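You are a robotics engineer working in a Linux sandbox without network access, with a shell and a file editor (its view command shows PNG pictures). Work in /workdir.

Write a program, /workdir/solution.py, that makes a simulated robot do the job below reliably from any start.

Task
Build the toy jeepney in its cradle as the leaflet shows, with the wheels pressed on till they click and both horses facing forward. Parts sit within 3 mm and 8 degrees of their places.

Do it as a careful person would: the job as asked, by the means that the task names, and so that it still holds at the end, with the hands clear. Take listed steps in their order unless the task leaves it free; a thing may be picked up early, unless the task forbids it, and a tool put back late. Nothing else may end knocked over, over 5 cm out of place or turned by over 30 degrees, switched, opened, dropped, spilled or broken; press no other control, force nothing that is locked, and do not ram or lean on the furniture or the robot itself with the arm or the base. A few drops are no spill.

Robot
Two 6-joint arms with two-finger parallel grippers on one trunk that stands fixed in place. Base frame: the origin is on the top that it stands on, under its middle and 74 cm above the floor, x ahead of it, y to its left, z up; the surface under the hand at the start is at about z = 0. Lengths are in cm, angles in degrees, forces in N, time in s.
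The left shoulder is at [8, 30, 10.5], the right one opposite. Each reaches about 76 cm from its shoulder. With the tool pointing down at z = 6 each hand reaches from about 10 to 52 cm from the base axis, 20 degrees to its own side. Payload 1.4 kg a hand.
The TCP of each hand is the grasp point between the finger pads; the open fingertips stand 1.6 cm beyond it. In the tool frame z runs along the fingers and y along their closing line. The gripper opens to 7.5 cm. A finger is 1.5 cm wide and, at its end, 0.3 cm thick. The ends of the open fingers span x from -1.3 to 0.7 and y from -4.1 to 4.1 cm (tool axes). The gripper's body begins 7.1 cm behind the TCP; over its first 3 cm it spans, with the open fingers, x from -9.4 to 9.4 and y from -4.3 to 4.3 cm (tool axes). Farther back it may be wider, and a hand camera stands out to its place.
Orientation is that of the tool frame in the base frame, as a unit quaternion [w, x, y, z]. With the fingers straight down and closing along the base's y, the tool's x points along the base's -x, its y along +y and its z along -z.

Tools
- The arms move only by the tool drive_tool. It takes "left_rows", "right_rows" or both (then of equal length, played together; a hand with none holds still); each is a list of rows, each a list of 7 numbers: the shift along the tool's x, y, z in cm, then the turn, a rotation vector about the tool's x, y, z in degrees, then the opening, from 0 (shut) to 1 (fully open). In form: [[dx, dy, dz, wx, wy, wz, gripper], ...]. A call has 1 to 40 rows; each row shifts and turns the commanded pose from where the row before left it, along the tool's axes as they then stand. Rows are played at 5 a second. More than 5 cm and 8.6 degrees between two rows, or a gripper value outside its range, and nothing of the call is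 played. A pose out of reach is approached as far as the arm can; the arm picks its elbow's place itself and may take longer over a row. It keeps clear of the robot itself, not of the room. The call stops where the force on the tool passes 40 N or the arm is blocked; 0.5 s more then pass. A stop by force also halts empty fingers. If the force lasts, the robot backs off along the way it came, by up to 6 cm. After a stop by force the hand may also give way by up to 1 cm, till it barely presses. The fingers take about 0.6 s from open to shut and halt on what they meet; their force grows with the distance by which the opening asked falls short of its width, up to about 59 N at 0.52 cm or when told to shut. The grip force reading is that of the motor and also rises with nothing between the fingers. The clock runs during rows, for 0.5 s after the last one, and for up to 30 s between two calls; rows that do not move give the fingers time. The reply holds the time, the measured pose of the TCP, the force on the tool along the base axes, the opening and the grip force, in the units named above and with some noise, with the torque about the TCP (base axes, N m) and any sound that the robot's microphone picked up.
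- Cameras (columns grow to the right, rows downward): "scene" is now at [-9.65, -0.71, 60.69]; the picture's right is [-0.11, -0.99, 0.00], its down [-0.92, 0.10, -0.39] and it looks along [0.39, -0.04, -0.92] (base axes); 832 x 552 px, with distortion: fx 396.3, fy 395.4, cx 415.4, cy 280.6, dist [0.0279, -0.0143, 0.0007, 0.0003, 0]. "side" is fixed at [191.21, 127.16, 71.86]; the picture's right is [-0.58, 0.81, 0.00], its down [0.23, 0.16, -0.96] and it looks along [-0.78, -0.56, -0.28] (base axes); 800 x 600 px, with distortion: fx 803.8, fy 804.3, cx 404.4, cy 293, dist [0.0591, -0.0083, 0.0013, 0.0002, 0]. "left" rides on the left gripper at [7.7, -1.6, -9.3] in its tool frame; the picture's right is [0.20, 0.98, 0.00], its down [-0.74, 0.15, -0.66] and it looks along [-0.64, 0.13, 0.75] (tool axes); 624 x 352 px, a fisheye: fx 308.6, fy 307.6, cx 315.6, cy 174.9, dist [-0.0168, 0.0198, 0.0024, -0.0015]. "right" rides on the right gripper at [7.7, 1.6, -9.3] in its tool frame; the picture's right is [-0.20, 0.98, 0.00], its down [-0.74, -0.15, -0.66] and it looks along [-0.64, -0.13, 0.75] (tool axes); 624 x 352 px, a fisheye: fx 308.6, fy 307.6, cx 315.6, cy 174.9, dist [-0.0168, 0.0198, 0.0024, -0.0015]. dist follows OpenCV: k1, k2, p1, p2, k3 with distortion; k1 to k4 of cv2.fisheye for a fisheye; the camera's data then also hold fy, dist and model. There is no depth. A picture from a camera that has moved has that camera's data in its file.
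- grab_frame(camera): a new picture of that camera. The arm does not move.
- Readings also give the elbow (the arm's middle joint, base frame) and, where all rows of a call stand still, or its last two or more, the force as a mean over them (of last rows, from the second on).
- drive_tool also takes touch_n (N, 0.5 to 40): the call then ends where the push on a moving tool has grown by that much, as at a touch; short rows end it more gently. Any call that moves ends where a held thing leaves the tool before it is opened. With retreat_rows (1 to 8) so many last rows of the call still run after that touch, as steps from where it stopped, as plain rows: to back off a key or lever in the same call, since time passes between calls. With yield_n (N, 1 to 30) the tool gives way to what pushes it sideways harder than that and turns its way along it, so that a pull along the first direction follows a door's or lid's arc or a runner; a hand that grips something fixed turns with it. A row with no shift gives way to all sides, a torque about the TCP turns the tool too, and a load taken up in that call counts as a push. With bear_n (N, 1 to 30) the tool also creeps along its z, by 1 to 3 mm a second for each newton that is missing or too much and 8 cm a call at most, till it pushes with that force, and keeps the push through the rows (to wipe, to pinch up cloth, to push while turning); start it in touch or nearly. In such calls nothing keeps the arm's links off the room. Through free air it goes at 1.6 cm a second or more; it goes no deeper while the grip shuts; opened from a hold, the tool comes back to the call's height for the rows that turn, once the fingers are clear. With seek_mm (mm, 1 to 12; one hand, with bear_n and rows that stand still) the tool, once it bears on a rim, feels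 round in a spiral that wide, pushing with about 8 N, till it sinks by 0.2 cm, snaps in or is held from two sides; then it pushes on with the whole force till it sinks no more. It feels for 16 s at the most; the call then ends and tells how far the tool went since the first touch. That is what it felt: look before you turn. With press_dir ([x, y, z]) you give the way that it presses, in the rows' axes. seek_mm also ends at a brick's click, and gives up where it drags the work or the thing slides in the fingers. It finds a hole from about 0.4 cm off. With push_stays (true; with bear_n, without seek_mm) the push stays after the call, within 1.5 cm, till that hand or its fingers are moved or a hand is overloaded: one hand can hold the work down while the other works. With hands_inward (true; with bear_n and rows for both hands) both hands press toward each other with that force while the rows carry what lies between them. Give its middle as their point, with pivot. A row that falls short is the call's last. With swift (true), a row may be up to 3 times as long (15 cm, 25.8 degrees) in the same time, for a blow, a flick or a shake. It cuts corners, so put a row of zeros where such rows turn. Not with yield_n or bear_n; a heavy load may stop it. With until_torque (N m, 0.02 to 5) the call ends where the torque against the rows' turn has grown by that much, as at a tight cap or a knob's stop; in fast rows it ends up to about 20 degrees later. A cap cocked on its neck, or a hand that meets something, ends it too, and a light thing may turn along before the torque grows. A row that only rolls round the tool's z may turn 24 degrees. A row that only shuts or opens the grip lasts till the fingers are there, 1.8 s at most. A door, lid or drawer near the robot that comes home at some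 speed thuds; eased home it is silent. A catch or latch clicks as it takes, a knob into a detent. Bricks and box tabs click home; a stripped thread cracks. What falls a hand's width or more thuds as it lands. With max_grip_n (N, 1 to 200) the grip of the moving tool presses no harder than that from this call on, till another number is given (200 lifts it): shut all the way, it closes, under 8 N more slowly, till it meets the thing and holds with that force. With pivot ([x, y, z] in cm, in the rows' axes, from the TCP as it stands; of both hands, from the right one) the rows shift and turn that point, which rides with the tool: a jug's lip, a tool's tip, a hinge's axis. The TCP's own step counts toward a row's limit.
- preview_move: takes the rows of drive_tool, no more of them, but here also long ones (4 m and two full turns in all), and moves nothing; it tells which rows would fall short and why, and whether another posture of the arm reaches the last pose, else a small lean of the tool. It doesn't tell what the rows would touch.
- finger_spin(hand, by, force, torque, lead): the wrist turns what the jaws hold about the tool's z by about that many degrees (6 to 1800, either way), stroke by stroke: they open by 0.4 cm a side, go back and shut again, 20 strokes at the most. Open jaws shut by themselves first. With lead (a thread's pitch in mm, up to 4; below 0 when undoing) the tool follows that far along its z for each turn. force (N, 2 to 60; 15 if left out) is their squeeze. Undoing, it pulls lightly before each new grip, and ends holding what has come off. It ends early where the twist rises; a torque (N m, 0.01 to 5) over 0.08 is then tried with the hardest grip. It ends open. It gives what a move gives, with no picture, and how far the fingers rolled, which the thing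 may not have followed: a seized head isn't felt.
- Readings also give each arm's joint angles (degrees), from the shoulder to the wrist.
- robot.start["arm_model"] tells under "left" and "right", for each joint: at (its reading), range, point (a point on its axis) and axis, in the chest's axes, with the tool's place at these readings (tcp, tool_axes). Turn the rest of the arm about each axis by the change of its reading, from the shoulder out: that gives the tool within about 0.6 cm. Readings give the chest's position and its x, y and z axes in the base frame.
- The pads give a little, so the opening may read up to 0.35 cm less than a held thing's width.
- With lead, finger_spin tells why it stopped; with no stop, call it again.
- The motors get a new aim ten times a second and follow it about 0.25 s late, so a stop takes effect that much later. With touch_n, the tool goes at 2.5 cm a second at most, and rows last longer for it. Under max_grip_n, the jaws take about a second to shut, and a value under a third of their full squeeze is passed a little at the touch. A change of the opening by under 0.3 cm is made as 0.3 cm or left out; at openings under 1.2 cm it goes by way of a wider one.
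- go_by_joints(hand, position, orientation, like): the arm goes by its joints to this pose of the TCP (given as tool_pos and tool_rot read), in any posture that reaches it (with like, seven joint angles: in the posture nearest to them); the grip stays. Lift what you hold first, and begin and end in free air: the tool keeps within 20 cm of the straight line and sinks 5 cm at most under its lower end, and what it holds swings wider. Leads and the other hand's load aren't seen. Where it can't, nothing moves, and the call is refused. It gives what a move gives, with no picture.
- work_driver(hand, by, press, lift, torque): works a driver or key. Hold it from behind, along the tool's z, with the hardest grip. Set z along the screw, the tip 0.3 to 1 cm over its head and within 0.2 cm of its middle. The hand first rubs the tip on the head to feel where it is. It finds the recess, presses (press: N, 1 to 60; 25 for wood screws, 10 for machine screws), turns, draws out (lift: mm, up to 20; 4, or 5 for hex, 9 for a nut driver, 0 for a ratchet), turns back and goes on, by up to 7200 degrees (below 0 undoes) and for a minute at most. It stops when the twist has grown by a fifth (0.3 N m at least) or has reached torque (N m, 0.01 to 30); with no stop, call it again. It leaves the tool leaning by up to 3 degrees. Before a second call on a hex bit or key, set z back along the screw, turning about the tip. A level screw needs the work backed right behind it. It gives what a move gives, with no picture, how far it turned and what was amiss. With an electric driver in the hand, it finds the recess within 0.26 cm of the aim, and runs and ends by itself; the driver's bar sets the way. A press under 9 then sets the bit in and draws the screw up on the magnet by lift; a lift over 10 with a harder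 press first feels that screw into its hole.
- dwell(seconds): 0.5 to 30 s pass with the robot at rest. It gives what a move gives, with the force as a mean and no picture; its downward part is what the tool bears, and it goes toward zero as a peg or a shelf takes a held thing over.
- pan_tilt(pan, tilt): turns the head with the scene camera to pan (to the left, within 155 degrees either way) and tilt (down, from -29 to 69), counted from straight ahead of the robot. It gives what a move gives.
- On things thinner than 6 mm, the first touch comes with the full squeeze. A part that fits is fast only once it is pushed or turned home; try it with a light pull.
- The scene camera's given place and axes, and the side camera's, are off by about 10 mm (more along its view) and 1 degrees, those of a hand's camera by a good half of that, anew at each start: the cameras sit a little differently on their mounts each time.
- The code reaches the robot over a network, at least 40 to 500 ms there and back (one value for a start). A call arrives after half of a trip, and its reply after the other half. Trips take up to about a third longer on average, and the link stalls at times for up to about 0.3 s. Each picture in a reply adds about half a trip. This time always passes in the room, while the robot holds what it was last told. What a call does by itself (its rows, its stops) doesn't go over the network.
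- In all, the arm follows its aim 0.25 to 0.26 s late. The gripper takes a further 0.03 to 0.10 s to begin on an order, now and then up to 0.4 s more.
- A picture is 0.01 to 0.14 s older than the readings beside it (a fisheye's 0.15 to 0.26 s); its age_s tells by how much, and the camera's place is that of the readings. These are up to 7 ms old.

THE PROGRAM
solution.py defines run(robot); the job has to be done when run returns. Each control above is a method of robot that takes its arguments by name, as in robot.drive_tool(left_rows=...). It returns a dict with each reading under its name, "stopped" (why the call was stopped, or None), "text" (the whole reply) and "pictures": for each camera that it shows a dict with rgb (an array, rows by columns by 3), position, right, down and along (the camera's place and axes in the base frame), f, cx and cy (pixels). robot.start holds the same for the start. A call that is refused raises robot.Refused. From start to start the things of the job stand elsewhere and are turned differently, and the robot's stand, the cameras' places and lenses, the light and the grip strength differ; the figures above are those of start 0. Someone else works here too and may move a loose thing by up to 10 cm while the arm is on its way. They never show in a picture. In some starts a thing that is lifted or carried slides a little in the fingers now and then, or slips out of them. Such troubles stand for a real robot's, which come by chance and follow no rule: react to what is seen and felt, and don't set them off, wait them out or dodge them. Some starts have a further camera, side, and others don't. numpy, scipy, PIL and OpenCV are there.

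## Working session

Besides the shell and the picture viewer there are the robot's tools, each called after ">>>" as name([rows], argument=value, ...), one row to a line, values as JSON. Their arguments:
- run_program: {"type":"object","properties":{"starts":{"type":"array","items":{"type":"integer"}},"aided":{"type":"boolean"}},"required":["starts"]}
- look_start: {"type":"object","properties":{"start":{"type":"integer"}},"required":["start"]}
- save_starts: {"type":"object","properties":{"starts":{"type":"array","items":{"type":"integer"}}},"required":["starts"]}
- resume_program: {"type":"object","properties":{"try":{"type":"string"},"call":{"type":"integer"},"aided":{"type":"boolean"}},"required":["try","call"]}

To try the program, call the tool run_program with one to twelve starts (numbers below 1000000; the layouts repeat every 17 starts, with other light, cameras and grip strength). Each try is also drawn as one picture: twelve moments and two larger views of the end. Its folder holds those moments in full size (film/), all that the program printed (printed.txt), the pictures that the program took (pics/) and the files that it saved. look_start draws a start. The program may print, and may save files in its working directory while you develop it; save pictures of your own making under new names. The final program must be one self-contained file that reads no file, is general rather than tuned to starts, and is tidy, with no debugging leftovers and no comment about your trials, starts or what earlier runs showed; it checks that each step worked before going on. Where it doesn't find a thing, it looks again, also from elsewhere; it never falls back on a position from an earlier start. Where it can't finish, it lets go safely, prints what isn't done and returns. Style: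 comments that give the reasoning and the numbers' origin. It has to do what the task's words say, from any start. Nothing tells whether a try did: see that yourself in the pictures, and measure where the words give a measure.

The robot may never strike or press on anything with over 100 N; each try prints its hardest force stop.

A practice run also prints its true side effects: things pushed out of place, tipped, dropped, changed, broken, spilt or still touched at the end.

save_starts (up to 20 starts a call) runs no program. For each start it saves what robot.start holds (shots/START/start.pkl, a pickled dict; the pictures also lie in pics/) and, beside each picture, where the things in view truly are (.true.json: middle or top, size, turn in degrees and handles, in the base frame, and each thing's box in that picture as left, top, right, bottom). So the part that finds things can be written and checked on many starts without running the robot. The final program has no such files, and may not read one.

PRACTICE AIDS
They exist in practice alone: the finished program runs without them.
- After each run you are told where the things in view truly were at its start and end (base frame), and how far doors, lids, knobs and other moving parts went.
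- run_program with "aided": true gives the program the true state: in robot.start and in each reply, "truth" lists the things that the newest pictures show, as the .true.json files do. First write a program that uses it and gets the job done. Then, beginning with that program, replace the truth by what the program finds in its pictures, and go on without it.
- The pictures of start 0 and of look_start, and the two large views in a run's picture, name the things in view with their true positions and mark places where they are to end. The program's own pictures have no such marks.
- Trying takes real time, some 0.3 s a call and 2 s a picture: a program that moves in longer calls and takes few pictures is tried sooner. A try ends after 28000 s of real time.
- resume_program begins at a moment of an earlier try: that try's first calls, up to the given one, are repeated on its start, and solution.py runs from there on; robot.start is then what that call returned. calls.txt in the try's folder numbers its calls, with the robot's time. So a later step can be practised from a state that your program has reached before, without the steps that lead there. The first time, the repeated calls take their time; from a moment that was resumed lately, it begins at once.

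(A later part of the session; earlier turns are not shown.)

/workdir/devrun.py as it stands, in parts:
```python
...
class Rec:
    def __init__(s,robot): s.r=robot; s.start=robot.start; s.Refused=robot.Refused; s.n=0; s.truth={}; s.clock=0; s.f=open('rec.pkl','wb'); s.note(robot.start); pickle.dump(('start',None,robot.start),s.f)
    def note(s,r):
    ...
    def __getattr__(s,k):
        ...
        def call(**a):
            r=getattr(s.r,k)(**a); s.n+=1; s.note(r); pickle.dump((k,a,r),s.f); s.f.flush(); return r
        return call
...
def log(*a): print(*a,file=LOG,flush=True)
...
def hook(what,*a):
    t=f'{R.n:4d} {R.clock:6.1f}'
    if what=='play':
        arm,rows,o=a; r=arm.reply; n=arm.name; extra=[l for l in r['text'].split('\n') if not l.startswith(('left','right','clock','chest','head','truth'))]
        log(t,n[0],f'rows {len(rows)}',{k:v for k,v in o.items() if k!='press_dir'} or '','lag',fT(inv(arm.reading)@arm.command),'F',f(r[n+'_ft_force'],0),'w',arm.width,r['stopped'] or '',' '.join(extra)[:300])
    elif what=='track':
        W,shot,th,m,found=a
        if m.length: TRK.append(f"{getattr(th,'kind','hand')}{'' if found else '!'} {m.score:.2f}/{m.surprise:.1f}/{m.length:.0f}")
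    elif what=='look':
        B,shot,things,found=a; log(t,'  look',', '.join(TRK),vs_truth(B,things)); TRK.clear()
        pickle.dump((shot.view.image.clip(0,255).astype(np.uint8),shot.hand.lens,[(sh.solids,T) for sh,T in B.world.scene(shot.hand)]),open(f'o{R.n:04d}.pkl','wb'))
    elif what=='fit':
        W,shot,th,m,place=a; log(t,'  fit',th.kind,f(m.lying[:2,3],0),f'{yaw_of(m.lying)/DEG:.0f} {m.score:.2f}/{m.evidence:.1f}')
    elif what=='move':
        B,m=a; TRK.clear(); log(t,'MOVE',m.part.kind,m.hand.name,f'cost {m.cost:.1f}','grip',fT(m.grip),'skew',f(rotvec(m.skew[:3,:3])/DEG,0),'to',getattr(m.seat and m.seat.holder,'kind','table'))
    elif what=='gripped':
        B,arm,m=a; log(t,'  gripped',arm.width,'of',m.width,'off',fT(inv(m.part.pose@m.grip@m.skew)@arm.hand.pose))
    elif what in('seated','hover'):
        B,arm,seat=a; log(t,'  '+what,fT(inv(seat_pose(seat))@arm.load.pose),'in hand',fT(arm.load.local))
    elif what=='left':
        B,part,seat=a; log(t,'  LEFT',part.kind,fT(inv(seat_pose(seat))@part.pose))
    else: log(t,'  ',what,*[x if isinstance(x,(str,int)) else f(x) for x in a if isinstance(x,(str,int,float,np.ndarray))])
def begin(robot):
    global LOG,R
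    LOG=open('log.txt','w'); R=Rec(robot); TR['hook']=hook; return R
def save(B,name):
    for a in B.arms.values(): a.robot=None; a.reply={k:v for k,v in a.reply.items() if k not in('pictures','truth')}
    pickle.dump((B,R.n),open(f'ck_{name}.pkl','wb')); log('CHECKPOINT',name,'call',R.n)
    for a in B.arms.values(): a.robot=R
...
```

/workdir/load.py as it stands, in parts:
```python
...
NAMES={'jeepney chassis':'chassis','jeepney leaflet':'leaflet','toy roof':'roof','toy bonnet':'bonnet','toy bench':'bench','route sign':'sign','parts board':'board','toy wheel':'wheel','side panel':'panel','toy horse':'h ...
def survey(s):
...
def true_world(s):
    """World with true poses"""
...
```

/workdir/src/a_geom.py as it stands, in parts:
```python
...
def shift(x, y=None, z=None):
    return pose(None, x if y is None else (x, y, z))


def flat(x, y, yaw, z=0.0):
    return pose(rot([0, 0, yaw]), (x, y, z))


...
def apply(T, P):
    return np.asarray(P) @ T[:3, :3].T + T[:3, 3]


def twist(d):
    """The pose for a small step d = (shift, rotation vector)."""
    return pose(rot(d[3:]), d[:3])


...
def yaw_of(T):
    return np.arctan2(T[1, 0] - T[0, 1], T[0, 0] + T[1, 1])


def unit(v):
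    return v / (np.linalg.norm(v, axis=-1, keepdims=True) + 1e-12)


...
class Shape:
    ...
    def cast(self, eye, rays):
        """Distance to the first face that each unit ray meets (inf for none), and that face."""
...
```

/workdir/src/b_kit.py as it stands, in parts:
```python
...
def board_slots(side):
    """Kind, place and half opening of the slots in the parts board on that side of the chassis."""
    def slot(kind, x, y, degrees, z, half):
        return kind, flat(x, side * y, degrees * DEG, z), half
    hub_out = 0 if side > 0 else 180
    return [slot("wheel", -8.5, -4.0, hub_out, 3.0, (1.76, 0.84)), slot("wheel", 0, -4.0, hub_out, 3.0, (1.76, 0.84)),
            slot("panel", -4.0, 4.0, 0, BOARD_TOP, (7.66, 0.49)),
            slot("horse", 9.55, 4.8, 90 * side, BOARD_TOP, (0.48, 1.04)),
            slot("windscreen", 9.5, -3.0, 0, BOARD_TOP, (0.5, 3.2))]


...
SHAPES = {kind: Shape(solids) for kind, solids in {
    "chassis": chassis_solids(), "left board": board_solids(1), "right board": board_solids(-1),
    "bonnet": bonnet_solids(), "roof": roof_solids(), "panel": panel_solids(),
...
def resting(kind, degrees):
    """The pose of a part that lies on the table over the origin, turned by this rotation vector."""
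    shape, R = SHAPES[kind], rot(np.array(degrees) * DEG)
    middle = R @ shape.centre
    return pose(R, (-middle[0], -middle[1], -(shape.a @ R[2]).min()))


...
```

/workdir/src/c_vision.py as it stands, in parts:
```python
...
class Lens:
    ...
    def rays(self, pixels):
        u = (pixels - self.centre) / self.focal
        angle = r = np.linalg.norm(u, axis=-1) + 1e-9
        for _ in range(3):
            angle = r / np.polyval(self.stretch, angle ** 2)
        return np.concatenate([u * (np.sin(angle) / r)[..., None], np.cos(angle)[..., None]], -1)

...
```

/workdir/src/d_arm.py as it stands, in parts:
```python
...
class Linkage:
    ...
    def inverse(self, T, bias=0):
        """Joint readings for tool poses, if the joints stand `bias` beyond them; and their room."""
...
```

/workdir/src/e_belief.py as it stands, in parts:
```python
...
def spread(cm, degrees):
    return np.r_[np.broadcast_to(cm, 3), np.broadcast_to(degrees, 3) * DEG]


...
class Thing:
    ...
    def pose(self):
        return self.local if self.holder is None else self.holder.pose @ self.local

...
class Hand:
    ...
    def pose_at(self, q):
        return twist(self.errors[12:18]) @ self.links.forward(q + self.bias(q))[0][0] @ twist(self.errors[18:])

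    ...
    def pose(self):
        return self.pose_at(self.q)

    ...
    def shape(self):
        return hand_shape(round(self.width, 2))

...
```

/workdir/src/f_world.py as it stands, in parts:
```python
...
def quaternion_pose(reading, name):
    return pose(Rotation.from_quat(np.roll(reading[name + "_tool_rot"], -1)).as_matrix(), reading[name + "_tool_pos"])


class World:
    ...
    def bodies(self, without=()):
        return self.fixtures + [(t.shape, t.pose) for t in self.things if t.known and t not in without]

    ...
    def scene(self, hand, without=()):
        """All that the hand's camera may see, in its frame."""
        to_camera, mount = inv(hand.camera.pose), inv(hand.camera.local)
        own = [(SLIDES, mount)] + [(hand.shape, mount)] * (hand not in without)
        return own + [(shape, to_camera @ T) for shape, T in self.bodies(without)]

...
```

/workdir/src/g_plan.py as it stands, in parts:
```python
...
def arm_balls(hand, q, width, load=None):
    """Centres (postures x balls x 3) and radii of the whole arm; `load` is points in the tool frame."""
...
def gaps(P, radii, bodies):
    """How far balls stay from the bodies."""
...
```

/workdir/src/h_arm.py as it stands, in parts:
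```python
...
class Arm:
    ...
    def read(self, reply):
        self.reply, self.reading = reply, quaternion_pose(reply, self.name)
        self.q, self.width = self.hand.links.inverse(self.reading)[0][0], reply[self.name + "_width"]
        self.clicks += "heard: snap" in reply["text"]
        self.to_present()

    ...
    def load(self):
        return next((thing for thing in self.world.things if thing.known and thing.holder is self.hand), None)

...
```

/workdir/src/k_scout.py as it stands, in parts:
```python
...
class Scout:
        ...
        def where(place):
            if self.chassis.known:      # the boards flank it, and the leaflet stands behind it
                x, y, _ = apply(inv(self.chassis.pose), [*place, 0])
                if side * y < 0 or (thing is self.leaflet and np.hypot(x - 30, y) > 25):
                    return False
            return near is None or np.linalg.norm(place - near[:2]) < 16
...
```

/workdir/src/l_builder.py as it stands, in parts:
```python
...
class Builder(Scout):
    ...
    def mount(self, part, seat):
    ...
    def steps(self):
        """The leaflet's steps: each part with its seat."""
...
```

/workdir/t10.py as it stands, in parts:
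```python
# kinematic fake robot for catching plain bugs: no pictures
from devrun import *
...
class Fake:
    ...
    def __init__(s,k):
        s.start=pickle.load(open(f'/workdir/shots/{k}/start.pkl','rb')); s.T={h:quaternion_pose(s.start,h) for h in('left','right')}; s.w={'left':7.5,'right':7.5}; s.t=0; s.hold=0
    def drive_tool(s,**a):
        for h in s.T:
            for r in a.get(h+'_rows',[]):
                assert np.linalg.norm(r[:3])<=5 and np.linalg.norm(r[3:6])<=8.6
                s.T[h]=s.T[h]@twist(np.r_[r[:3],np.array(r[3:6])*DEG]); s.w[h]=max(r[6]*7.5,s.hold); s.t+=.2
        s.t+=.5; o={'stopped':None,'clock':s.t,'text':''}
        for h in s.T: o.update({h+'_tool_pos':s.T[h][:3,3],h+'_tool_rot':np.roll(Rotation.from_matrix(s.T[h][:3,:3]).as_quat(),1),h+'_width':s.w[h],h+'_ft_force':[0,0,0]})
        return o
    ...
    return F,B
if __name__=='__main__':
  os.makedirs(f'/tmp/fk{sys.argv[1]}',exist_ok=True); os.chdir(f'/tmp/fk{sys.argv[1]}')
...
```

```bash
cd /workdir; export OMP_NUM_THREADS=1 OPENBLAS_NUM_THREADS=1; (timeout 550 python t10.py 11 15 > o1.txt 2>&1 &) ; cat > fake.py <<'EOF'
# rendering fake robot, for logic bugs only
from devrun import *
import devrun
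RGB={TABLE:(182,200,184),BLACK:(30,30,32),CHROME:(170,172,176),WOOD:(200,160,105),RED:(190,40,40),YELLOW:(225,190,50),BLUE:(45,75,170),GREEN:(40,130,70),ANY:(120,120,120),FINGER:(40,40,42),PAPER:(225,215,195),LIGHT:(200,200,200)}
RGB=np.array([RGB[k] for k in range(12)],float)
BACK={v:k for k,v in NAMES.items()}
class Sim:
    class Refused(Exception): pass
    def __init__(s,k,seed=0,slip=0,move=0):
        s.start=pickle.load(open(f'/workdir/shots/{k}/start.pkl','rb')); s.W=W=true_world(k); s.rng=g=np.random.default_rng(seed+100*k); s.slip,s.move=slip,move
        s.cmd={h:quaternion_pose(s.start,h) for h in W.hands}; s.read=dict(s.cmd); s.t=0; s.events=[]; s.F={h:np.zeros(3) for h in W.hands}; s.snapped=set(); s.heard=''
        for h,H in W.hands.items():
            H.errors[:18]=g.normal(size=18)*np.sqrt(np.diag(W.belief.cov)[H.slot][:18])*.7; H.q=H.links.inverse(s.cmd[h])[0][0]; H.width=7.5
            H.camera.local=H.camera.local@twist(g.normal(size=6)*spread(.3,.4))
        x,y=np.meshgrid(np.arange(624.),np.arange(352.)); s.px=np.stack([x,y],-1).reshape(-1,2); s.rays={h:H.lens.rays(s.px) for h,H in W.hands.items()}
        by=lambda k:[t for t in W.things if t.kind==k]; C=by('chassis')[0]; s.C=C; s.seats=[]
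        for sd in SIDES:
            s.seats+=[('wheel',C,flat(x,sd*5.05,(1-sd)*np.pi/2,3),np.array([0,sd,0])) for x in AXLES_X]+[('bench',C,shift(5.7,sd*1.95,DECK),UP),('panel',C,shift(4.2,sd*3.54,DECK),UP),('horse',by('bonnet')[0],shift(-1.79,sd*1.6,3.31),UP)]
            b=by('left board' if sd>0 else 'right board')[0]; s.seats+=[(k,b,T,UP) for k,T,_ in board_slots(sd)]
        s.seats+=[('windscreen',C,shift(-4.41,0,DECK),UP),('bonnet',C,shift(-8.7,0,DECK),UP),('roof',C,shift(3.3,0,10.41),UP),('sign',by('roof')[0],shift(-7.25,0,1.16),UP)]
    def ev(s,*a): m=' '.join(map(str,a)); s.events.append(f'{s.t:.0f}:'+m); log('   SIM',m)
    def held(s,H): return next((t for t in s.W.things if t.holder is H),None)
    def near_seat(s,p,P):
        for k,h,L,way in s.seats:
            if k!=p.kind: continue
            S=h.pose@L; w=h.pose[:3,:3]@way; d=(P-S)[:3,3]; gap=d@w; lat=np.linalg.norm(d-gap*w)
            if lat<.8 and -1.5<gap<(1.05 if way[2]==0 else .8): return h,L,w,gap,lat
    def drop(s,p,why):
        P=p.pose; m=apply(P,p.shape.centre); p.holder=None; g=s.rng
        for r in range(200):
            turn=RESTS[p.kind][g.integers(len(RESTS[p.kind]))]; T=flat(*(m[:2]+g.normal(size=2)*(1+r/10)),g.uniform(0,7))@resting(p.kind,turn); sk=apply(T,p.shape.skin)
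            if gaps(sk,np.zeros(len(sk)),s.W.bodies([p])).min()>.2: break
        p.local=T; s.ev(why,p.kind,turn)
    def row(s,h,r):
        H=s.W.hands[h]; s.cmd[h]=T=s.cmd[h]@twist(np.r_[r[:3],np.array(r[3:6])*DEG]); p=s.held(H); s.F[h]=np.zeros(3)
        if np.abs(r[:6]).max()>1e-4: s.lag=twist(s.rng.normal(size=6)*spread(.03,.1))
        T=T@s.lag; (q,),(room,)=H.links.inverse(T)
        if room<-.1: s.ev('LIMIT',room)
        if p:
            ns=s.near_seat(p,H.pose_at(q)@p.local)
            if ns:
                hh,L,w,gap,lat=ns; axle=abs(w[2])<.5; floor=(1.0 if axle else .75) if lat>(.25 if axle else .2) and not getattr(p,'inside',0) else (.25 if axle and p not in s.snapped else 0)
                p.inside=floor<.5
                if gap<floor:
                    push=(floor-gap); T=shift(push*w)@T; s.F[h]=w*push*(5 if axle else 25); (q,),_=H.links.inverse(T)
                    if axle and floor==.25 and push*5>14: s.snapped.add(p); s.heard='heard: snap'
            else: p.inside=0
        H.q=q; s.read[h]=T; want=r[6]*7.5
        if p:
            if want>H.width+.1:
                P=p.pose; ns=s.near_seat(p,P)
                if ns and ns[4]<.3:
                    hh,L=ns[:2]; E=inv(hh.pose@L)@P; p.holder=hh; p.local=L if p.kind=='wheel' and E[1,1]>0 else L@flat(0,0,np.pi*(E[0,0]<0 if p.kind!='wheel' else 1))
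                elif apply(P,p.shape.a)[:,2].min()<.4:
                    k=np.abs(P[2,:3]).argmax(); n=P[:3,k]*np.sign(P[2,k]); Rm=rot(np.cross(n,UP))@P[:3,:3]; p.holder=None; p.local=pose(Rm,(*P[:2,3],-(p.shape.a@Rm[2]).min()))
                else: s.drop(p,'LET FALL')
                H.width=want
            elif s.slip and s.rng.random()<s.slip and not getattr(p,'inside',0): s.drop(p,'slip'); H.width=0
        else:
            if want<H.width-.3:
                X=H.pose
                for t in s.W.things:
                    if t.kind in FACES and t.holder not in s.W.hands.values():
                        L=inv(t.pose)@X; d=[min(t.shape.cast(apply(L,PAD+o+(0,sd*H.width/2,0)),-sd*L[None,:3,1])[0][0] for o in np.array([(0,0,0),(.4,0,.4),(-.4,0,.4),(0,0,-.8),(-1,0,-.8)])) for sd in SIDES]
                        if max(d)<H.width and H.width-sum(d)>want:
                            want=H.width-sum(d); Lc=shift(0,(d[1]-d[0])/2,0)@inv(L)
                            if t.kind!='wheel':
                                k=np.abs(Lc[1,:3]).argmax(); n=Lc[:3,k]*np.sign(Lc[1,k]); a=np.cross(n,[0,1,0]); a=unit(a)*np.arcsin(np.linalg.norm(a)); Lc=shift(PAD)@pose(rot(a))@shift(-PAD)@Lc; want*=abs(n[1])
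                            t.holder=H; t.local=Lc; t.inside=1; break
            H.width=want
        p=s.held(H); c,rad=arm_balls(H,q[None],H.width); near=[t for t in s.W.things if t is not p]
        if np.abs(r[:6]).max()>1e-3:
            if p: c=np.concatenate([c,apply(p.pose,p.shape.skin)[None]],1); rad=np.r_[rad,np.full(len(p.shape.skin),-.25)]
            for t in near:
                g=gaps(c[0],rad,[(t.shape,t.pose)]).min()
                if g<-.2 and s.t>getattr(t,'hit',-9)+8: t.hit=s.t; s.ev('HIT',t.kind,f'{g:.1f}')
        if s.move and s.rng.random()<s.move:
            c=[t for t in s.W.things if t.holder is None and t.kind in FACES and np.linalg.norm(t.pose[:3,3]-H.pose[:3,3])>20]
            if c:
                t=c[s.rng.integers(len(c))]; T=shift(*s.rng.uniform(-7,7,2),0)@t.local@flat(0,0,s.rng.normal()*.3*(t.local[2,2]>.9)); sk=apply(T,t.shape.skin)
                if gaps(sk,np.zeros(len(sk)),s.W.bodies([t])).min()>1 and np.linalg.norm(T[:3,3]-H.links.foot)<55: t.local=T; s.ev('moved',t.kind)
    lag=np.eye(4)
    def truth(s): return [dict(name=BACK.get(t.kind,'parts board'),centre=[*(apply(t.pose,t.shape.centre) if t.kind!='chassis' else [*t.pose[:2,3],3.8])],yaw=yaw_of(t.pose)/DEG) for t in s.W.things]
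    def drive_tool(s,**a):
        s.heard=''
        for h in s.cmd:
            for r in a.get(h+'_rows',[]):
                assert np.linalg.norm(r[:3])<=5 and np.linalg.norm(r[3:6])<=8.6; s.row(h,r); s.t+=.2
        s.t+=.7; o={'stopped':None,'clock':s.t,'text':s.heard}
        for h,T in s.read.items(): o.update({h+'_tool_pos':T[:3,3],h+'_tool_rot':np.roll(Rotation.from_matrix(T[:3,:3]).as_quat(),1),h+'_width':round(s.W.hands[h].width,2),h+'_ft_force':s.F[h]})
        return o
    def grab_frame(s,camera):
        H=s.W.hands[camera]; rays=s.rays[camera]; sc=s.W.scene(H); out=[]; Rm=H.camera.pose[:3,:3]
        for part in np.array_split(rays,8):
            d,who,col,n=cast(sc,part); sh=np.where(who<0,1,.68+.32*np.abs(n@Rm.T@unit(np.array([.35,.2,.9])))); out.append(RGB[col]*sh[:,None])
        im=cv2.GaussianBlur(np.vstack(out).reshape(352,624,3),(0,0),.8)+s.rng.normal(size=(352,624,3))*2; s.t+=.5
        return {'text':'taken','truth':s.truth(),'pictures':{camera:dict(s.start['pictures'][camera],rgb=im.clip(0,255).astype(np.uint8))}}
    def report(s):
        bad=[k for k,h,L,w in s.seats if not h.kind.endswith('board') and not any(t.holder is h and t.kind==k and np.abs(t.local-L)[:3,3].max()<.1 and (k in LOOK_ALIKE_TURNED and k!='panel' and k!='windscreen' or np.abs(t.local-L).max()<.1) for t in s.W.things)]
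        return 'OK' if not bad else 'MISSING '+','.join(bad)
if __name__=='__main__':
    o=dict(a.split('=') for a in sys.argv[1:] if '=' in a)
    for k in [int(a) for a in sys.argv[1:] if '=' not in a]:
        d=f'/tmp/fk/{k}'; os.system(f'rm -rf {d}; mkdir -p {d}'); os.chdir(d); S=Sim(k%17,k//17,float(o.get('slip',0)),float(o.get('move',0))); t0=time.time()
        try: main(S,eval(o.get('steps','None')))
        except Exception: traceback.print_exc()
        import resource
        print(k,S.report(),f'{time.time()-t0:.0f}s robot {S.t:.0f}s rss {resource.getrusage(0).ru_maxrss//1024}MB',' | '.join(S.events),flush=True)
EOF
cat >> devrun.py <<'EOF'
class TimeUp(BaseException): pass
def main(robot,order=None,minutes=1e9):
    R=begin(robot); R.limit=time.time()+60*minutes
    try:
        B=Builder(R); B.survey(); steps=B.steps()
        for k in order or range(len(steps)):
            part,seat=steps[k]; save(B,k)
            try: B.mount(part,seat)
            except Exception as e:
                log(traceback.format_exc()); print(k,part.kind,repr(e))
                if not isinstance(e,Setback) or any(a.load for a in B.arms.values()): break
    except TimeUp: print('time up')
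    log('END real',time.time()-R.t0,'cpu',time.process_time())
EOF
python - <<'EOF'
import re
s=open('/workdir/devrun.py').read()
s=s.replace("s.n=0; s.truth={};","s.n=0; s.t0=time.time(); s.limit=1e18; s.truth={};")
s=s.replace("            r=getattr(s.r,k)(**a); s.n+=1;","            if time.time()>s.limit or os.path.exists('/workdir/STOP'): raise TimeUp\n            r=getattr(s.r,k)(**a); s.n+=1;")
s=s.replace("t=f'{R.n:4d} {R.clock:6.1f}'","t=f'{R.n:4d} {R.clock:6.1f} {(time.time()-R.t0)/60:5.1f}m'")
open('/workdir/devrun.py','w').write(s)
EOF
timeout 570 python fake.py 1; cat o1.txt
```

```text
0 wheel Setback('the wheel does not go into its place')
1 MISSING wheel,wheel,bench,panel,horse,wheel,wheel,bench,panel,horse,windscreen,bonnet,roof,sign 176s robot 1562s rss 228MB 45:HIT chassis -0.9 | 54:LIMIT -0.10562679072260543 | 54:LIMIT -0.12291098896846625 | 55:LIMIT -0.1326601356562057 | 55:LIMIT -0.14000927274327424 | 55:HIT wheel -0.2 | 55:LIMIT -0.14648665344911294 | 55:LIMIT -0.1420719546577659 | 55:LIMIT -0.14347771082293756 | 56:LIMIT -0.1420045154203749 | 56:LIMIT -0.1297087761448669 | 56:LIMIT -0.1297087761448669 | 57:LIMIT -0.13285701743034312 | 57:LIMIT -0.13285701743034312 | 58:LIMIT -0.14258631728456178 | 58:LIMIT -0.15052390670850593 | 58:LIMIT -0.15546512903031282 | 59:LIMIT -0.1595964997065271 | 59:LIMIT -0.16063003442301588 | 59:LIMIT -0.14989048791027634 | 59:LIMIT -0.14503073819197224 | 59:LIMIT -0.1325902727006209 | 60:LIMIT -0.12265422314764164 | 60:LIMIT -0.10544409564275276 | 67:HIT chassis -0.3 | 68:HIT panel -0.5 | 76:HIT chassis -0.9 | 85:LIMIT -0.11231007521863129 | 85:LIMIT -0.12395051956548654 | 86:LIMIT -0.1360469843044618 | 86:LIMIT -0.13646108366093276 | 86:LIMIT -0.14761986445275402 | 86:HIT wheel -0.2 | 86:LIMIT -0.14569889431485047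 | 86:LIMIT -0.14627476715000942 | 87:LIMIT -0.14271706674501855 | 87:LIMIT -0.13656974565613703 | 87:LIMIT -0.13656974565613703 | 88:LIMIT -0.13559340414487758 | 88:LIMIT -0.13559340414487758 | 89:LIMIT -0.1478691758951192 | 89:LIMIT -0.16054381751588648 | 89:LIMIT -0.16949663942564624 | 90:LIMIT -0.16414099577790953 | 90:LIMIT -0.16364746362279886 | 90:LIMIT -0.16553673875802144 | 90:LIMIT -0.15580361104577747 | 90:LIMIT -0.14416909323565566 | 91:LIMIT -0.12972097180923078 | 91:LIMIT -0.1203820840768755 | 91:LIMIT -0.10285756022004004 | 99:HIT chassis -0.2 | 99:HIT panel -0.6 | 108:HIT chassis -0.8 | 116:LIMIT -0.10391580103017233 | 117:LIMIT -0.12051883540934766 | 117:LIMIT -0.13122386619728868 | 117:LIMIT -0.14148240295084621 | 117:LIMIT -0.14479894541136412 | 117:LIMIT -0.1498718835388841 | 117:HIT wheel -0.2 | 118:LIMIT -0.16081850852653906 | 118:LIMIT -0.15575158138493012 | 118:LIMIT -0.14890452761244338 | 118:LIMIT -0.13890601055938234 | 118:LIMIT -0.13890601055938234 | 119:LIMIT -0.1409187816142941 | 120:LIMIT -0.1409187816142941 | 120:LIMIT -0.1497993001038767 | 121:LIMIT -0.16051782049347085 | 121:LIMIT -0.1702011830252386 | 121:LIMIT -0.1735954261363578 | 121:LIMIT -0.169843387518391 | 121:LIMIT -0.16831191841308984 | 122:LIMIT -0.16324135724506697 | 122:LIMIT -0.1492166850424909 | 122:LIMIT -0.14000052830437357 | 122:LIMIT -0.11976711898401285 | 122:LIMIT -0.1054033704784952 | 131:HIT panel -0.4 | 138:HIT chassis -0.9 | 147:LIMIT -0.10377680157738757 | 147:LIMIT -0.12044271348873312 | 148:LIMIT -0.12785511501094907 | 148:LIMIT -0.13670061980027423 | 148:HIT wheel -0.2 | 148:LIMIT -0.13935543765778594 | 148:LIMIT -0.1415094968937962 | 148:LIMIT -0.13778349285402267 | 149:LIMIT -0.13598036994156798 | 149:LIMIT -0.12882645034642112 | 149:LIMIT -0.12882645034642112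 | 150:LIMIT -0.12854308383237106 | 150:LIMIT -0.12854308383237106 | 151:LIMIT -0.14157989471370663 | 151:LIMIT -0.14838103211764628 | 151:LIMIT -0.15509515728511378 | 152:LIMIT -0.16140671099852905 | 152:LIMIT -0.16429130851114132 | 152:LIMIT -0.15623517719962088 | 152:LIMIT -0.1499836900523402 | 152:LIMIT -0.13532126140761586 | 152:LIMIT -0.1265752138024915 | 153:LIMIT -0.11126403244945683 | 157:HIT chassis -0.2 | 161:HIT panel -0.6 | 169:HIT chassis -0.7 | 177:LIMIT -0.11022629536121388 | 178:LIMIT -0.1268718058268482 | 178:LIMIT -0.13655386808535155 | 178:LIMIT -0.14624404781494807 | 178:LIMIT -0.15576349913054427 | 178:HIT wheel -0.2 | 178:LIMIT -0.15938200249679374 | 179:LIMIT -0.16894360369372877 | 179:LIMIT -0.17367481645773378 | 179:LIMIT -0.16877677832095875 | 179:LIMIT -0.16768373519621804 | 179:LIMIT -0.15633948904057077 | 180:LIMIT -0.15633948904057077 | 180:LIMIT -0.1564645606134579 | 181:LIMIT -0.1564645606134579 | 182:LIMIT -0.16840619018495923 | 182:LIMIT -0.18749636408567247 | 182:LIMIT -0.18446726217451198 | 182:LIMIT -0.18628258356948682 | 182:LIMIT -0.18237129486263176 | 183:LIMIT -0.17900325597979194 | 183:LIMIT -0.17404439874680536 | 183:LIMIT -0.16331136034055505 | 183:LIMIT -0.1456900559912742 | 183:LIMIT -0.12829886415041625 | 184:LIMIT -0.11252992059051561 | 192:HIT panel -0.6 | 201:HIT chassis -0.9 | 210:LIMIT -0.11153444596308877 | 210:LIMIT -0.11646688837123852 | 211:LIMIT -0.12345103652361936 | 211:LIMIT -0.13402842707714846 | 211:LIMIT -0.13277453577075343 | 211:HIT wheel -0.2 | 211:LIMIT -0.12926770988082642 | 211:LIMIT -0.12785865015819872 | 212:LIMIT -0.12185051920930073 | 212:LIMIT -0.12185051920930073 | 213:LIMIT -0.11885643014197686 | 213:LIMIT -0.11885643014197686 | 214:LIMIT -0.1361212170314521 | 214:LIMIT -0.14094362041871936 | 214:LIMIT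 -0.14881508337951027 | 214:LIMIT -0.15020385949638987 | 215:LIMIT -0.15266472531816053 | 215:LIMIT -0.14263196617457788 | 215:LIMIT -0.13671047907091846 | 215:LIMIT -0.1339018748340985 | 215:LIMIT -0.10976102709137336 | 221:HIT chassis -0.2 | 224:HIT panel -0.4 | 231:HIT chassis -0.7 | 240:LIMIT -0.1139312664041346 | 240:LIMIT -0.12113106577265503 | 240:LIMIT -0.14150047357924792 | 241:LIMIT -0.15121631608614194 | 241:LIMIT -0.16688461032367635 | 241:LIMIT -0.17525161136692352 | 241:LIMIT -0.17919691322406486 | 241:HIT wheel -0.2 | 241:LIMIT -0.1819150472528283 | 242:LIMIT -0.18061137988836873 | 242:LIMIT -0.1707760354723994 | 242:LIMIT -0.1707760354723994 | 243:LIMIT -0.16955327027047484 | 243:LIMIT -0.16955327027047484 | 244:LIMIT -0.18808029612671723 | 244:LIMIT -0.19405601163991218 | 244:LIMIT -0.18942658747654886 | 245:LIMIT -0.19854889907452164 | 245:LIMIT -0.19121146098462447 | 245:LIMIT -0.18674851653216193 | 245:LIMIT -0.17833161787754673 | 245:LIMIT -0.16441855894866345 | 246:LIMIT -0.14609716366941092 | 246:LIMIT -0.12412601625162427 | 254:HIT panel -0.3 | 262:HIT wheel -0.2 | 263:HIT chassis -0.9 | 271:LIMIT -0.10043796030838639 | 272:LIMIT -0.11468304661638928 | 272:LIMIT -0.12788980193653685 | 272:LIMIT -0.13509873044589885 | 272:HIT wheel -0.2 | 272:LIMIT -0.14038266515151285 | 272:LIMIT -0.14916745560716038 | 273:LIMIT -0.1471790639435851 | 273:LIMIT -0.15360872734904507 | 273:LIMIT -0.14854171242013045 | 273:LIMIT -0.14854171242013045 | 274:LIMIT -0.15036297731010245 | 274:LIMIT -0.15036297731010245 | 275:LIMIT -0.157613234998522 | 275:LIMIT -0.16547693343652384 | 276:LIMIT -0.17385565138293818 | 276:LIMIT -0.16393046445271828 | 276:LIMIT -0.16279628483268424 | 276:LIMIT -0.15771231725423457 | 276:LIMIT -0.14371217532371852 | 277:LIMIT -0.13695680053454046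 | 277:LIMIT -0.11721955187867993 | 277:LIMIT -0.10069303879803246 | 282:HIT chassis -0.2 | 285:HIT panel -0.5 | 335:HIT chassis -0.9 | 344:LIMIT -0.11460031611911153 | 344:LIMIT -0.13198892333491397 | 344:LIMIT -0.14134128702972953 | 345:LIMIT -0.14554265206380132 | 345:HIT wheel -0.2 | 345:LIMIT -0.15088773800195585 | 345:LIMIT -0.15728582673623634 | 345:LIMIT -0.15341490237588207 | 345:LIMIT -0.15399508045943863 | 346:LIMIT -0.1464782288047558 | 346:LIMIT -0.1464782288047558 | 347:LIMIT -0.1460640943077868 | 347:LIMIT -0.1460640943077868 | 348:LIMIT -0.15953075058077293 | 348:LIMIT -0.1668456867818152 | 348:LIMIT -0.1777820234392592 | 348:LIMIT -0.17762887185556758 | 349:LIMIT -0.17687165568481872 | 349:LIMIT -0.17308686241023102 | 349:LIMIT -0.1680398379825182 | 349:LIMIT -0.15197675343513214 | 349:LIMIT -0.14005252994978376 | 350:LIMIT -0.12526133340474938 | 350:LIMIT -0.10451488274073034 | 358:HIT panel -0.5 | 367:HIT chassis -0.9 | 376:LIMIT -0.10704082243735252 | 376:LIMIT -0.11816085842243733 | 376:LIMIT -0.124195116203371 | 376:LIMIT -0.13046555665522064 | 376:LIMIT -0.13451417893328427 | 377:LIMIT -0.13980935707650963 | 377:LIMIT -0.14350279801084168 | 377:HIT wheel -0.2 | 377:LIMIT -0.13823764412726783 | 377:LIMIT -0.1377329417974216 | 377:LIMIT -0.1320910874202143 | 378:LIMIT -0.1216082660615669 | 378:LIMIT -0.1216082660615669 | 379:LIMIT -0.12389592686073356 | 379:LIMIT -0.12389592686073356 | 380:LIMIT -0.13735801672531506 | 380:LIMIT -0.14352925947571857 | 380:LIMIT -0.1555196677157817 | 380:LIMIT -0.16198893668412573 | 381:LIMIT -0.15995576719400084 | 381:LIMIT -0.1655057856911037 | 381:LIMIT -0.1576754115345268 | 381:LIMIT -0.15106650268844804 | 381:LIMIT -0.1363744983471734 | 382:LIMIT -0.12069514364116322 | 382:LIMIT -0.10494277287534833 | 389:HIT chassis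 -0.2 | 390:HIT panel -0.5 | 398:HIT chassis -0.8 | 406:LIMIT -0.11213026005631228 | 407:LIMIT -0.12476023284817532 | 407:LIMIT -0.1320525438037377 | 407:LIMIT -0.14618294398171486 | 407:LIMIT -0.1459842502697421 | 407:HIT wheel -0.2 | 407:LIMIT -0.1522772567020428 | 408:LIMIT -0.1539504459978391 | 408:LIMIT -0.1548002282381523 | 408:LIMIT -0.1503440466249818 | 408:LIMIT -0.14951515344080027 | 408:LIMIT -0.1360787318507248 | 409:LIMIT -0.1360787318507248 | 410:LIMIT -0.13335793314897823 | 410:LIMIT -0.13335793314897823 | 411:LIMIT -0.14729897056354815 | 411:LIMIT -0.16297436945409155 | 411:LIMIT -0.17294066018129578 | 411:LIMIT -0.17892324178440663 | 411:LIMIT -0.17371831315933944 | 412:LIMIT -0.1738928052649963 | 412:LIMIT -0.16531571562392683 | 412:LIMIT -0.16176738836025717 | 412:LIMIT -0.1477881111099362 | 412:LIMIT -0.13567150334983158 | 413:LIMIT -0.11227147303265414 | 421:HIT panel -0.3 | 429:HIT chassis -0.9 | 438:LIMIT -0.1116153229942853 | 438:LIMIT -0.1228033216854083 | 438:LIMIT -0.1329516845102186 | 438:LIMIT -0.13931747119367208 | 438:LIMIT -0.14257401652615923 | 439:LIMIT -0.14707737352426045 | 439:HIT wheel -0.2 | 439:LIMIT -0.14828986402875083 | 439:LIMIT -0.14492038982820024 | 439:LIMIT -0.14237416489896243 | 439:LIMIT -0.1287273808319774 | 440:LIMIT -0.1287273808319774 | 440:LIMIT -0.1286461532315825 | 441:LIMIT -0.1286461532315825 | 442:LIMIT -0.14536530154781832 | 442:LIMIT -0.15669027402941063 | 442:LIMIT -0.1655679867212969 | 442:LIMIT -0.16995832970829436 | 442:LIMIT -0.1719251633129645 | 443:LIMIT -0.1623812525783477 | 443:LIMIT -0.16221754074687594 | 443:LIMIT -0.1539914617942486 | 443:LIMIT -0.13861841566286728 | 443:LIMIT -0.12998941739701345 | 444:LIMIT -0.10632956108491444 | 450:HIT chassis -0.2 | 452:HIT panel -0.5 | 460:HIT chassis -0.7 |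 469:LIMIT -0.10656488949368921 | 469:LIMIT -0.11995631151326691 | 469:LIMIT -0.13700537707043986 | 470:LIMIT -0.14547557389470758 | 470:LIMIT -0.15264270258151433 | 470:LIMIT -0.15933831682391453 | 470:LIMIT -0.1658152594912003 | 470:HIT wheel -0.2 | 470:LIMIT -0.16256588992207632 | 471:LIMIT -0.16641817303290427 | 471:LIMIT -0.16074141124921962 | 471:LIMIT -0.1496567568054985 | 471:LIMIT -0.14212064615121142 | 471:LIMIT -0.14212064615121142 | 472:LIMIT -0.14294915012110182 | 472:LIMIT -0.14294915012110182 | 473:LIMIT -0.15685953007365658 | 474:LIMIT -0.16971860410953052 | 474:LIMIT -0.1773711136827623 | 474:LIMIT -0.18580379582412387 | 474:LIMIT -0.181348972700569 | 474:LIMIT -0.18143099786274372 | 475:LIMIT -0.181115069414923 | 475:LIMIT -0.17161221807808288 | 475:LIMIT -0.154880384186371 | 475:LIMIT -0.14742708029192925 | 475:LIMIT -0.1293077975966252 | 476:LIMIT -0.11134894219668728 | 484:HIT panel -0.4 | 493:HIT chassis -0.9 | 502:LIMIT -0.10522611131333146 | 503:LIMIT -0.11934444367150489 | 503:LIMIT -0.12699742295775185 | 503:LIMIT -0.13260102285298495 | 503:LIMIT -0.13103240798068796 | 503:HIT wheel -0.2 | 503:LIMIT -0.13673498619582017 | 504:LIMIT -0.13258394338721413 | 504:LIMIT -0.12286230619556347 | 504:LIMIT -0.12244023557301732 | 504:LIMIT -0.12244023557301732 | 505:LIMIT -0.12254684514467187 | 505:LIMIT -0.12254684514467187 | 506:LIMIT -0.1350365614531542 | 506:LIMIT -0.14351958509809665 | 507:LIMIT -0.15283635163042064 | 507:LIMIT -0.1574217160553045 | 507:LIMIT -0.15792270285652374 | 507:LIMIT -0.15610843101010569 | 507:LIMIT -0.15152276974739287 | 508:LIMIT -0.1407566957648605 | 508:LIMIT -0.12695930483877654 | 508:LIMIT -0.11803952405761008 | 516:HIT chassis -0.2 | 516:HIT panel -0.4 | 524:HIT chassis -0.8 | 533:LIMIT -0.10649545450432031 | 533:LIMIT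 -0.1257713576106994 | 533:LIMIT -0.1340386690671284 | 533:LIMIT -0.1460322169744129 | 534:LIMIT -0.15487618702348868 | 534:LIMIT -0.15667914719209233 | 534:LIMIT -0.1709568876551432 | 534:HIT wheel -0.2 | 534:LIMIT -0.16579250932028095 | 534:LIMIT -0.16259020439018687 | 535:LIMIT -0.15805289207262843 | 535:LIMIT -0.15805289207262843 | 536:LIMIT -0.15761218993298823 | 536:LIMIT -0.15761218993298823 | 537:LIMIT -0.16714812257395384 | 537:LIMIT -0.17634496239375264 | 537:LIMIT -0.18277749850113292 | 537:LIMIT -0.18479661122256955 | 538:LIMIT -0.17669245335789868 | 538:LIMIT -0.17578895143858814 | 538:LIMIT -0.1622364552507566 | 538:LIMIT -0.15440226528370601 | 538:LIMIT -0.13586418142793805 | 539:LIMIT -0.1163240583494319 | 539:LIMIT -0.10171912181690951 | 547:HIT panel -0.3 | 556:HIT chassis -1.0 | 565:LIMIT -0.10439203710159646 | 566:LIMIT -0.11783238102912688 | 566:LIMIT -0.1266969421877698 | 566:HIT wheel -0.2 | 566:LIMIT -0.12938748807430614 | 566:LIMIT -0.13081559854837874 | 566:LIMIT -0.13084406976654855 | 567:LIMIT -0.13054571067107618 | 567:LIMIT -0.12264930841519023 | 567:LIMIT -0.12264930841519023 | 568:LIMIT -0.12131692921183147 | 568:LIMIT -0.12131692921183147 | 569:LIMIT -0.13537255612077115 | 569:LIMIT -0.14035934161627825 | 569:LIMIT -0.15117033872640237 | 570:LIMIT -0.146229003427416 | 570:LIMIT -0.1543821368898161 | 570:LIMIT -0.14469180478592183 | 570:LIMIT -0.1371694489074167 | 570:LIMIT -0.12845300324672834 | 571:LIMIT -0.11686158693614032 | 575:HIT chassis -0.2 | 579:HIT panel -0.6 | 609:HIT chassis -0.7 | 618:HIT wheel -0.2 | 627:HIT chassis -0.2 | 638:HIT chassis -0.8 | 647:HIT wheel -0.2 | 656:HIT chassis -0.2 | 668:HIT chassis -0.8 | 680:HIT wheel -0.2 | 687:HIT chassis -0.2 | 693:HIT wheel -0.2 | 698:HIT chassis -0.8 | 708:HIT wheel -0.2 | 727:HIT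 chassis -0.7 | 737:HIT wheel -0.2 | 746:HIT chassis -0.2 | 758:HIT chassis -0.7 | 767:HIT wheel -0.2 | 776:HIT chassis -0.3 | 788:HIT chassis -0.6 | 798:HIT wheel -0.2 | 806:HIT chassis -0.2 | 813:HIT wheel -0.3 | 819:HIT chassis -0.8 | 828:HIT wheel -0.4 | 836:HIT chassis -0.2 | 849:HIT chassis -0.7 | 859:HIT wheel -0.2 | 868:HIT chassis -0.2 | 879:HIT chassis -0.7 | 889:HIT wheel -0.2 | 897:HIT chassis -0.3 | 910:HIT chassis -0.8 | 919:HIT wheel -0.2 | 927:HIT chassis -0.2 | 935:HIT wheel -0.2 | 939:HIT chassis -0.8 | 949:HIT wheel -0.2 | 959:HIT chassis -0.2 | 968:HIT chassis -0.7 | 977:HIT wheel -0.2 | 986:HIT chassis -0.2 | 997:HIT chassis -0.7 | 1007:HIT wheel -0.2 | 1015:HIT chassis -0.2 | 1028:HIT chassis -0.7 | 1038:HIT wheel -0.2 | 1047:HIT chassis -0.2 | 1053:HIT wheel -0.2 | 1061:HIT chassis -0.9 | 1070:HIT wheel -0.3 | 1078:HIT chassis -0.3 | 1091:HIT chassis -0.7 | 1101:HIT wheel -0.2 | 1110:HIT chassis -0.3 | 1123:HIT chassis -0.8 | 1132:HIT wheel -0.2 | 1141:HIT chassis -0.3 | 1153:HIT chassis -0.8 | 1162:HIT wheel -0.2 | 1171:HIT chassis -0.2 | 1178:HIT wheel -0.2 | 1182:HIT chassis -0.8 | 1191:HIT wheel -0.2 | 1200:HIT chassis -0.2 | 1207:HIT wheel -0.2 | 1213:HIT chassis -0.7 | 1223:HIT wheel -0.2 | 1231:HIT chassis -0.2 | 1242:HIT chassis -0.8 | 1252:HIT wheel -0.2 | 1260:HIT chassis -0.3 | 1271:HIT chassis -0.6 | 1284:HIT wheel -0.2 | 1291:HIT chassis -0.2 | 1296:HIT wheel -0.2 | 1300:HIT chassis -0.8 | 1310:HIT wheel -0.4 | 1318:HIT chassis -0.2 | 1331:HIT chassis -0.7 | 1340:HIT wheel -0.2 | 1349:HIT chassis -0.2 | 1362:HIT chassis -0.7 | 1371:HIT wheel -0.2 | 1381:HIT chassis -0.2 | 1391:HIT chassis -0.7 | 1400:HIT wheel -0.2 | 1409:HIT chassis -0.3 | 1416:HIT wheel -0.3 | 1420:HIT chassis -0.8 | 1429:HIT wheel -0.2 | 1450:HIT chassis -0.7 | 1459:HIT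 wheel -0.2 | 1468:HIT chassis -0.2 | 1480:HIT chassis -0.7 | 1489:HIT wheel -0.2 | 1498:HIT chassis -0.3 | 1509:HIT chassis -0.6 | 1519:HIT wheel -0.2 | 1526:HIT chassis -0.2 | 1534:HIT wheel -0.2 | 1539:HIT chassis -0.8 | 1548:HIT wheel -0.4 | 1556:HIT chassis -0.2
11 45s robot 265s [75, -90] wh:l1 wh:l3 wh:l1 wh:l1 be:l8 be:l9 wi:l1 bo:l9 pa:l0 pa:l0 ro:l0 si:l2 ho:l0 ho:l2
```

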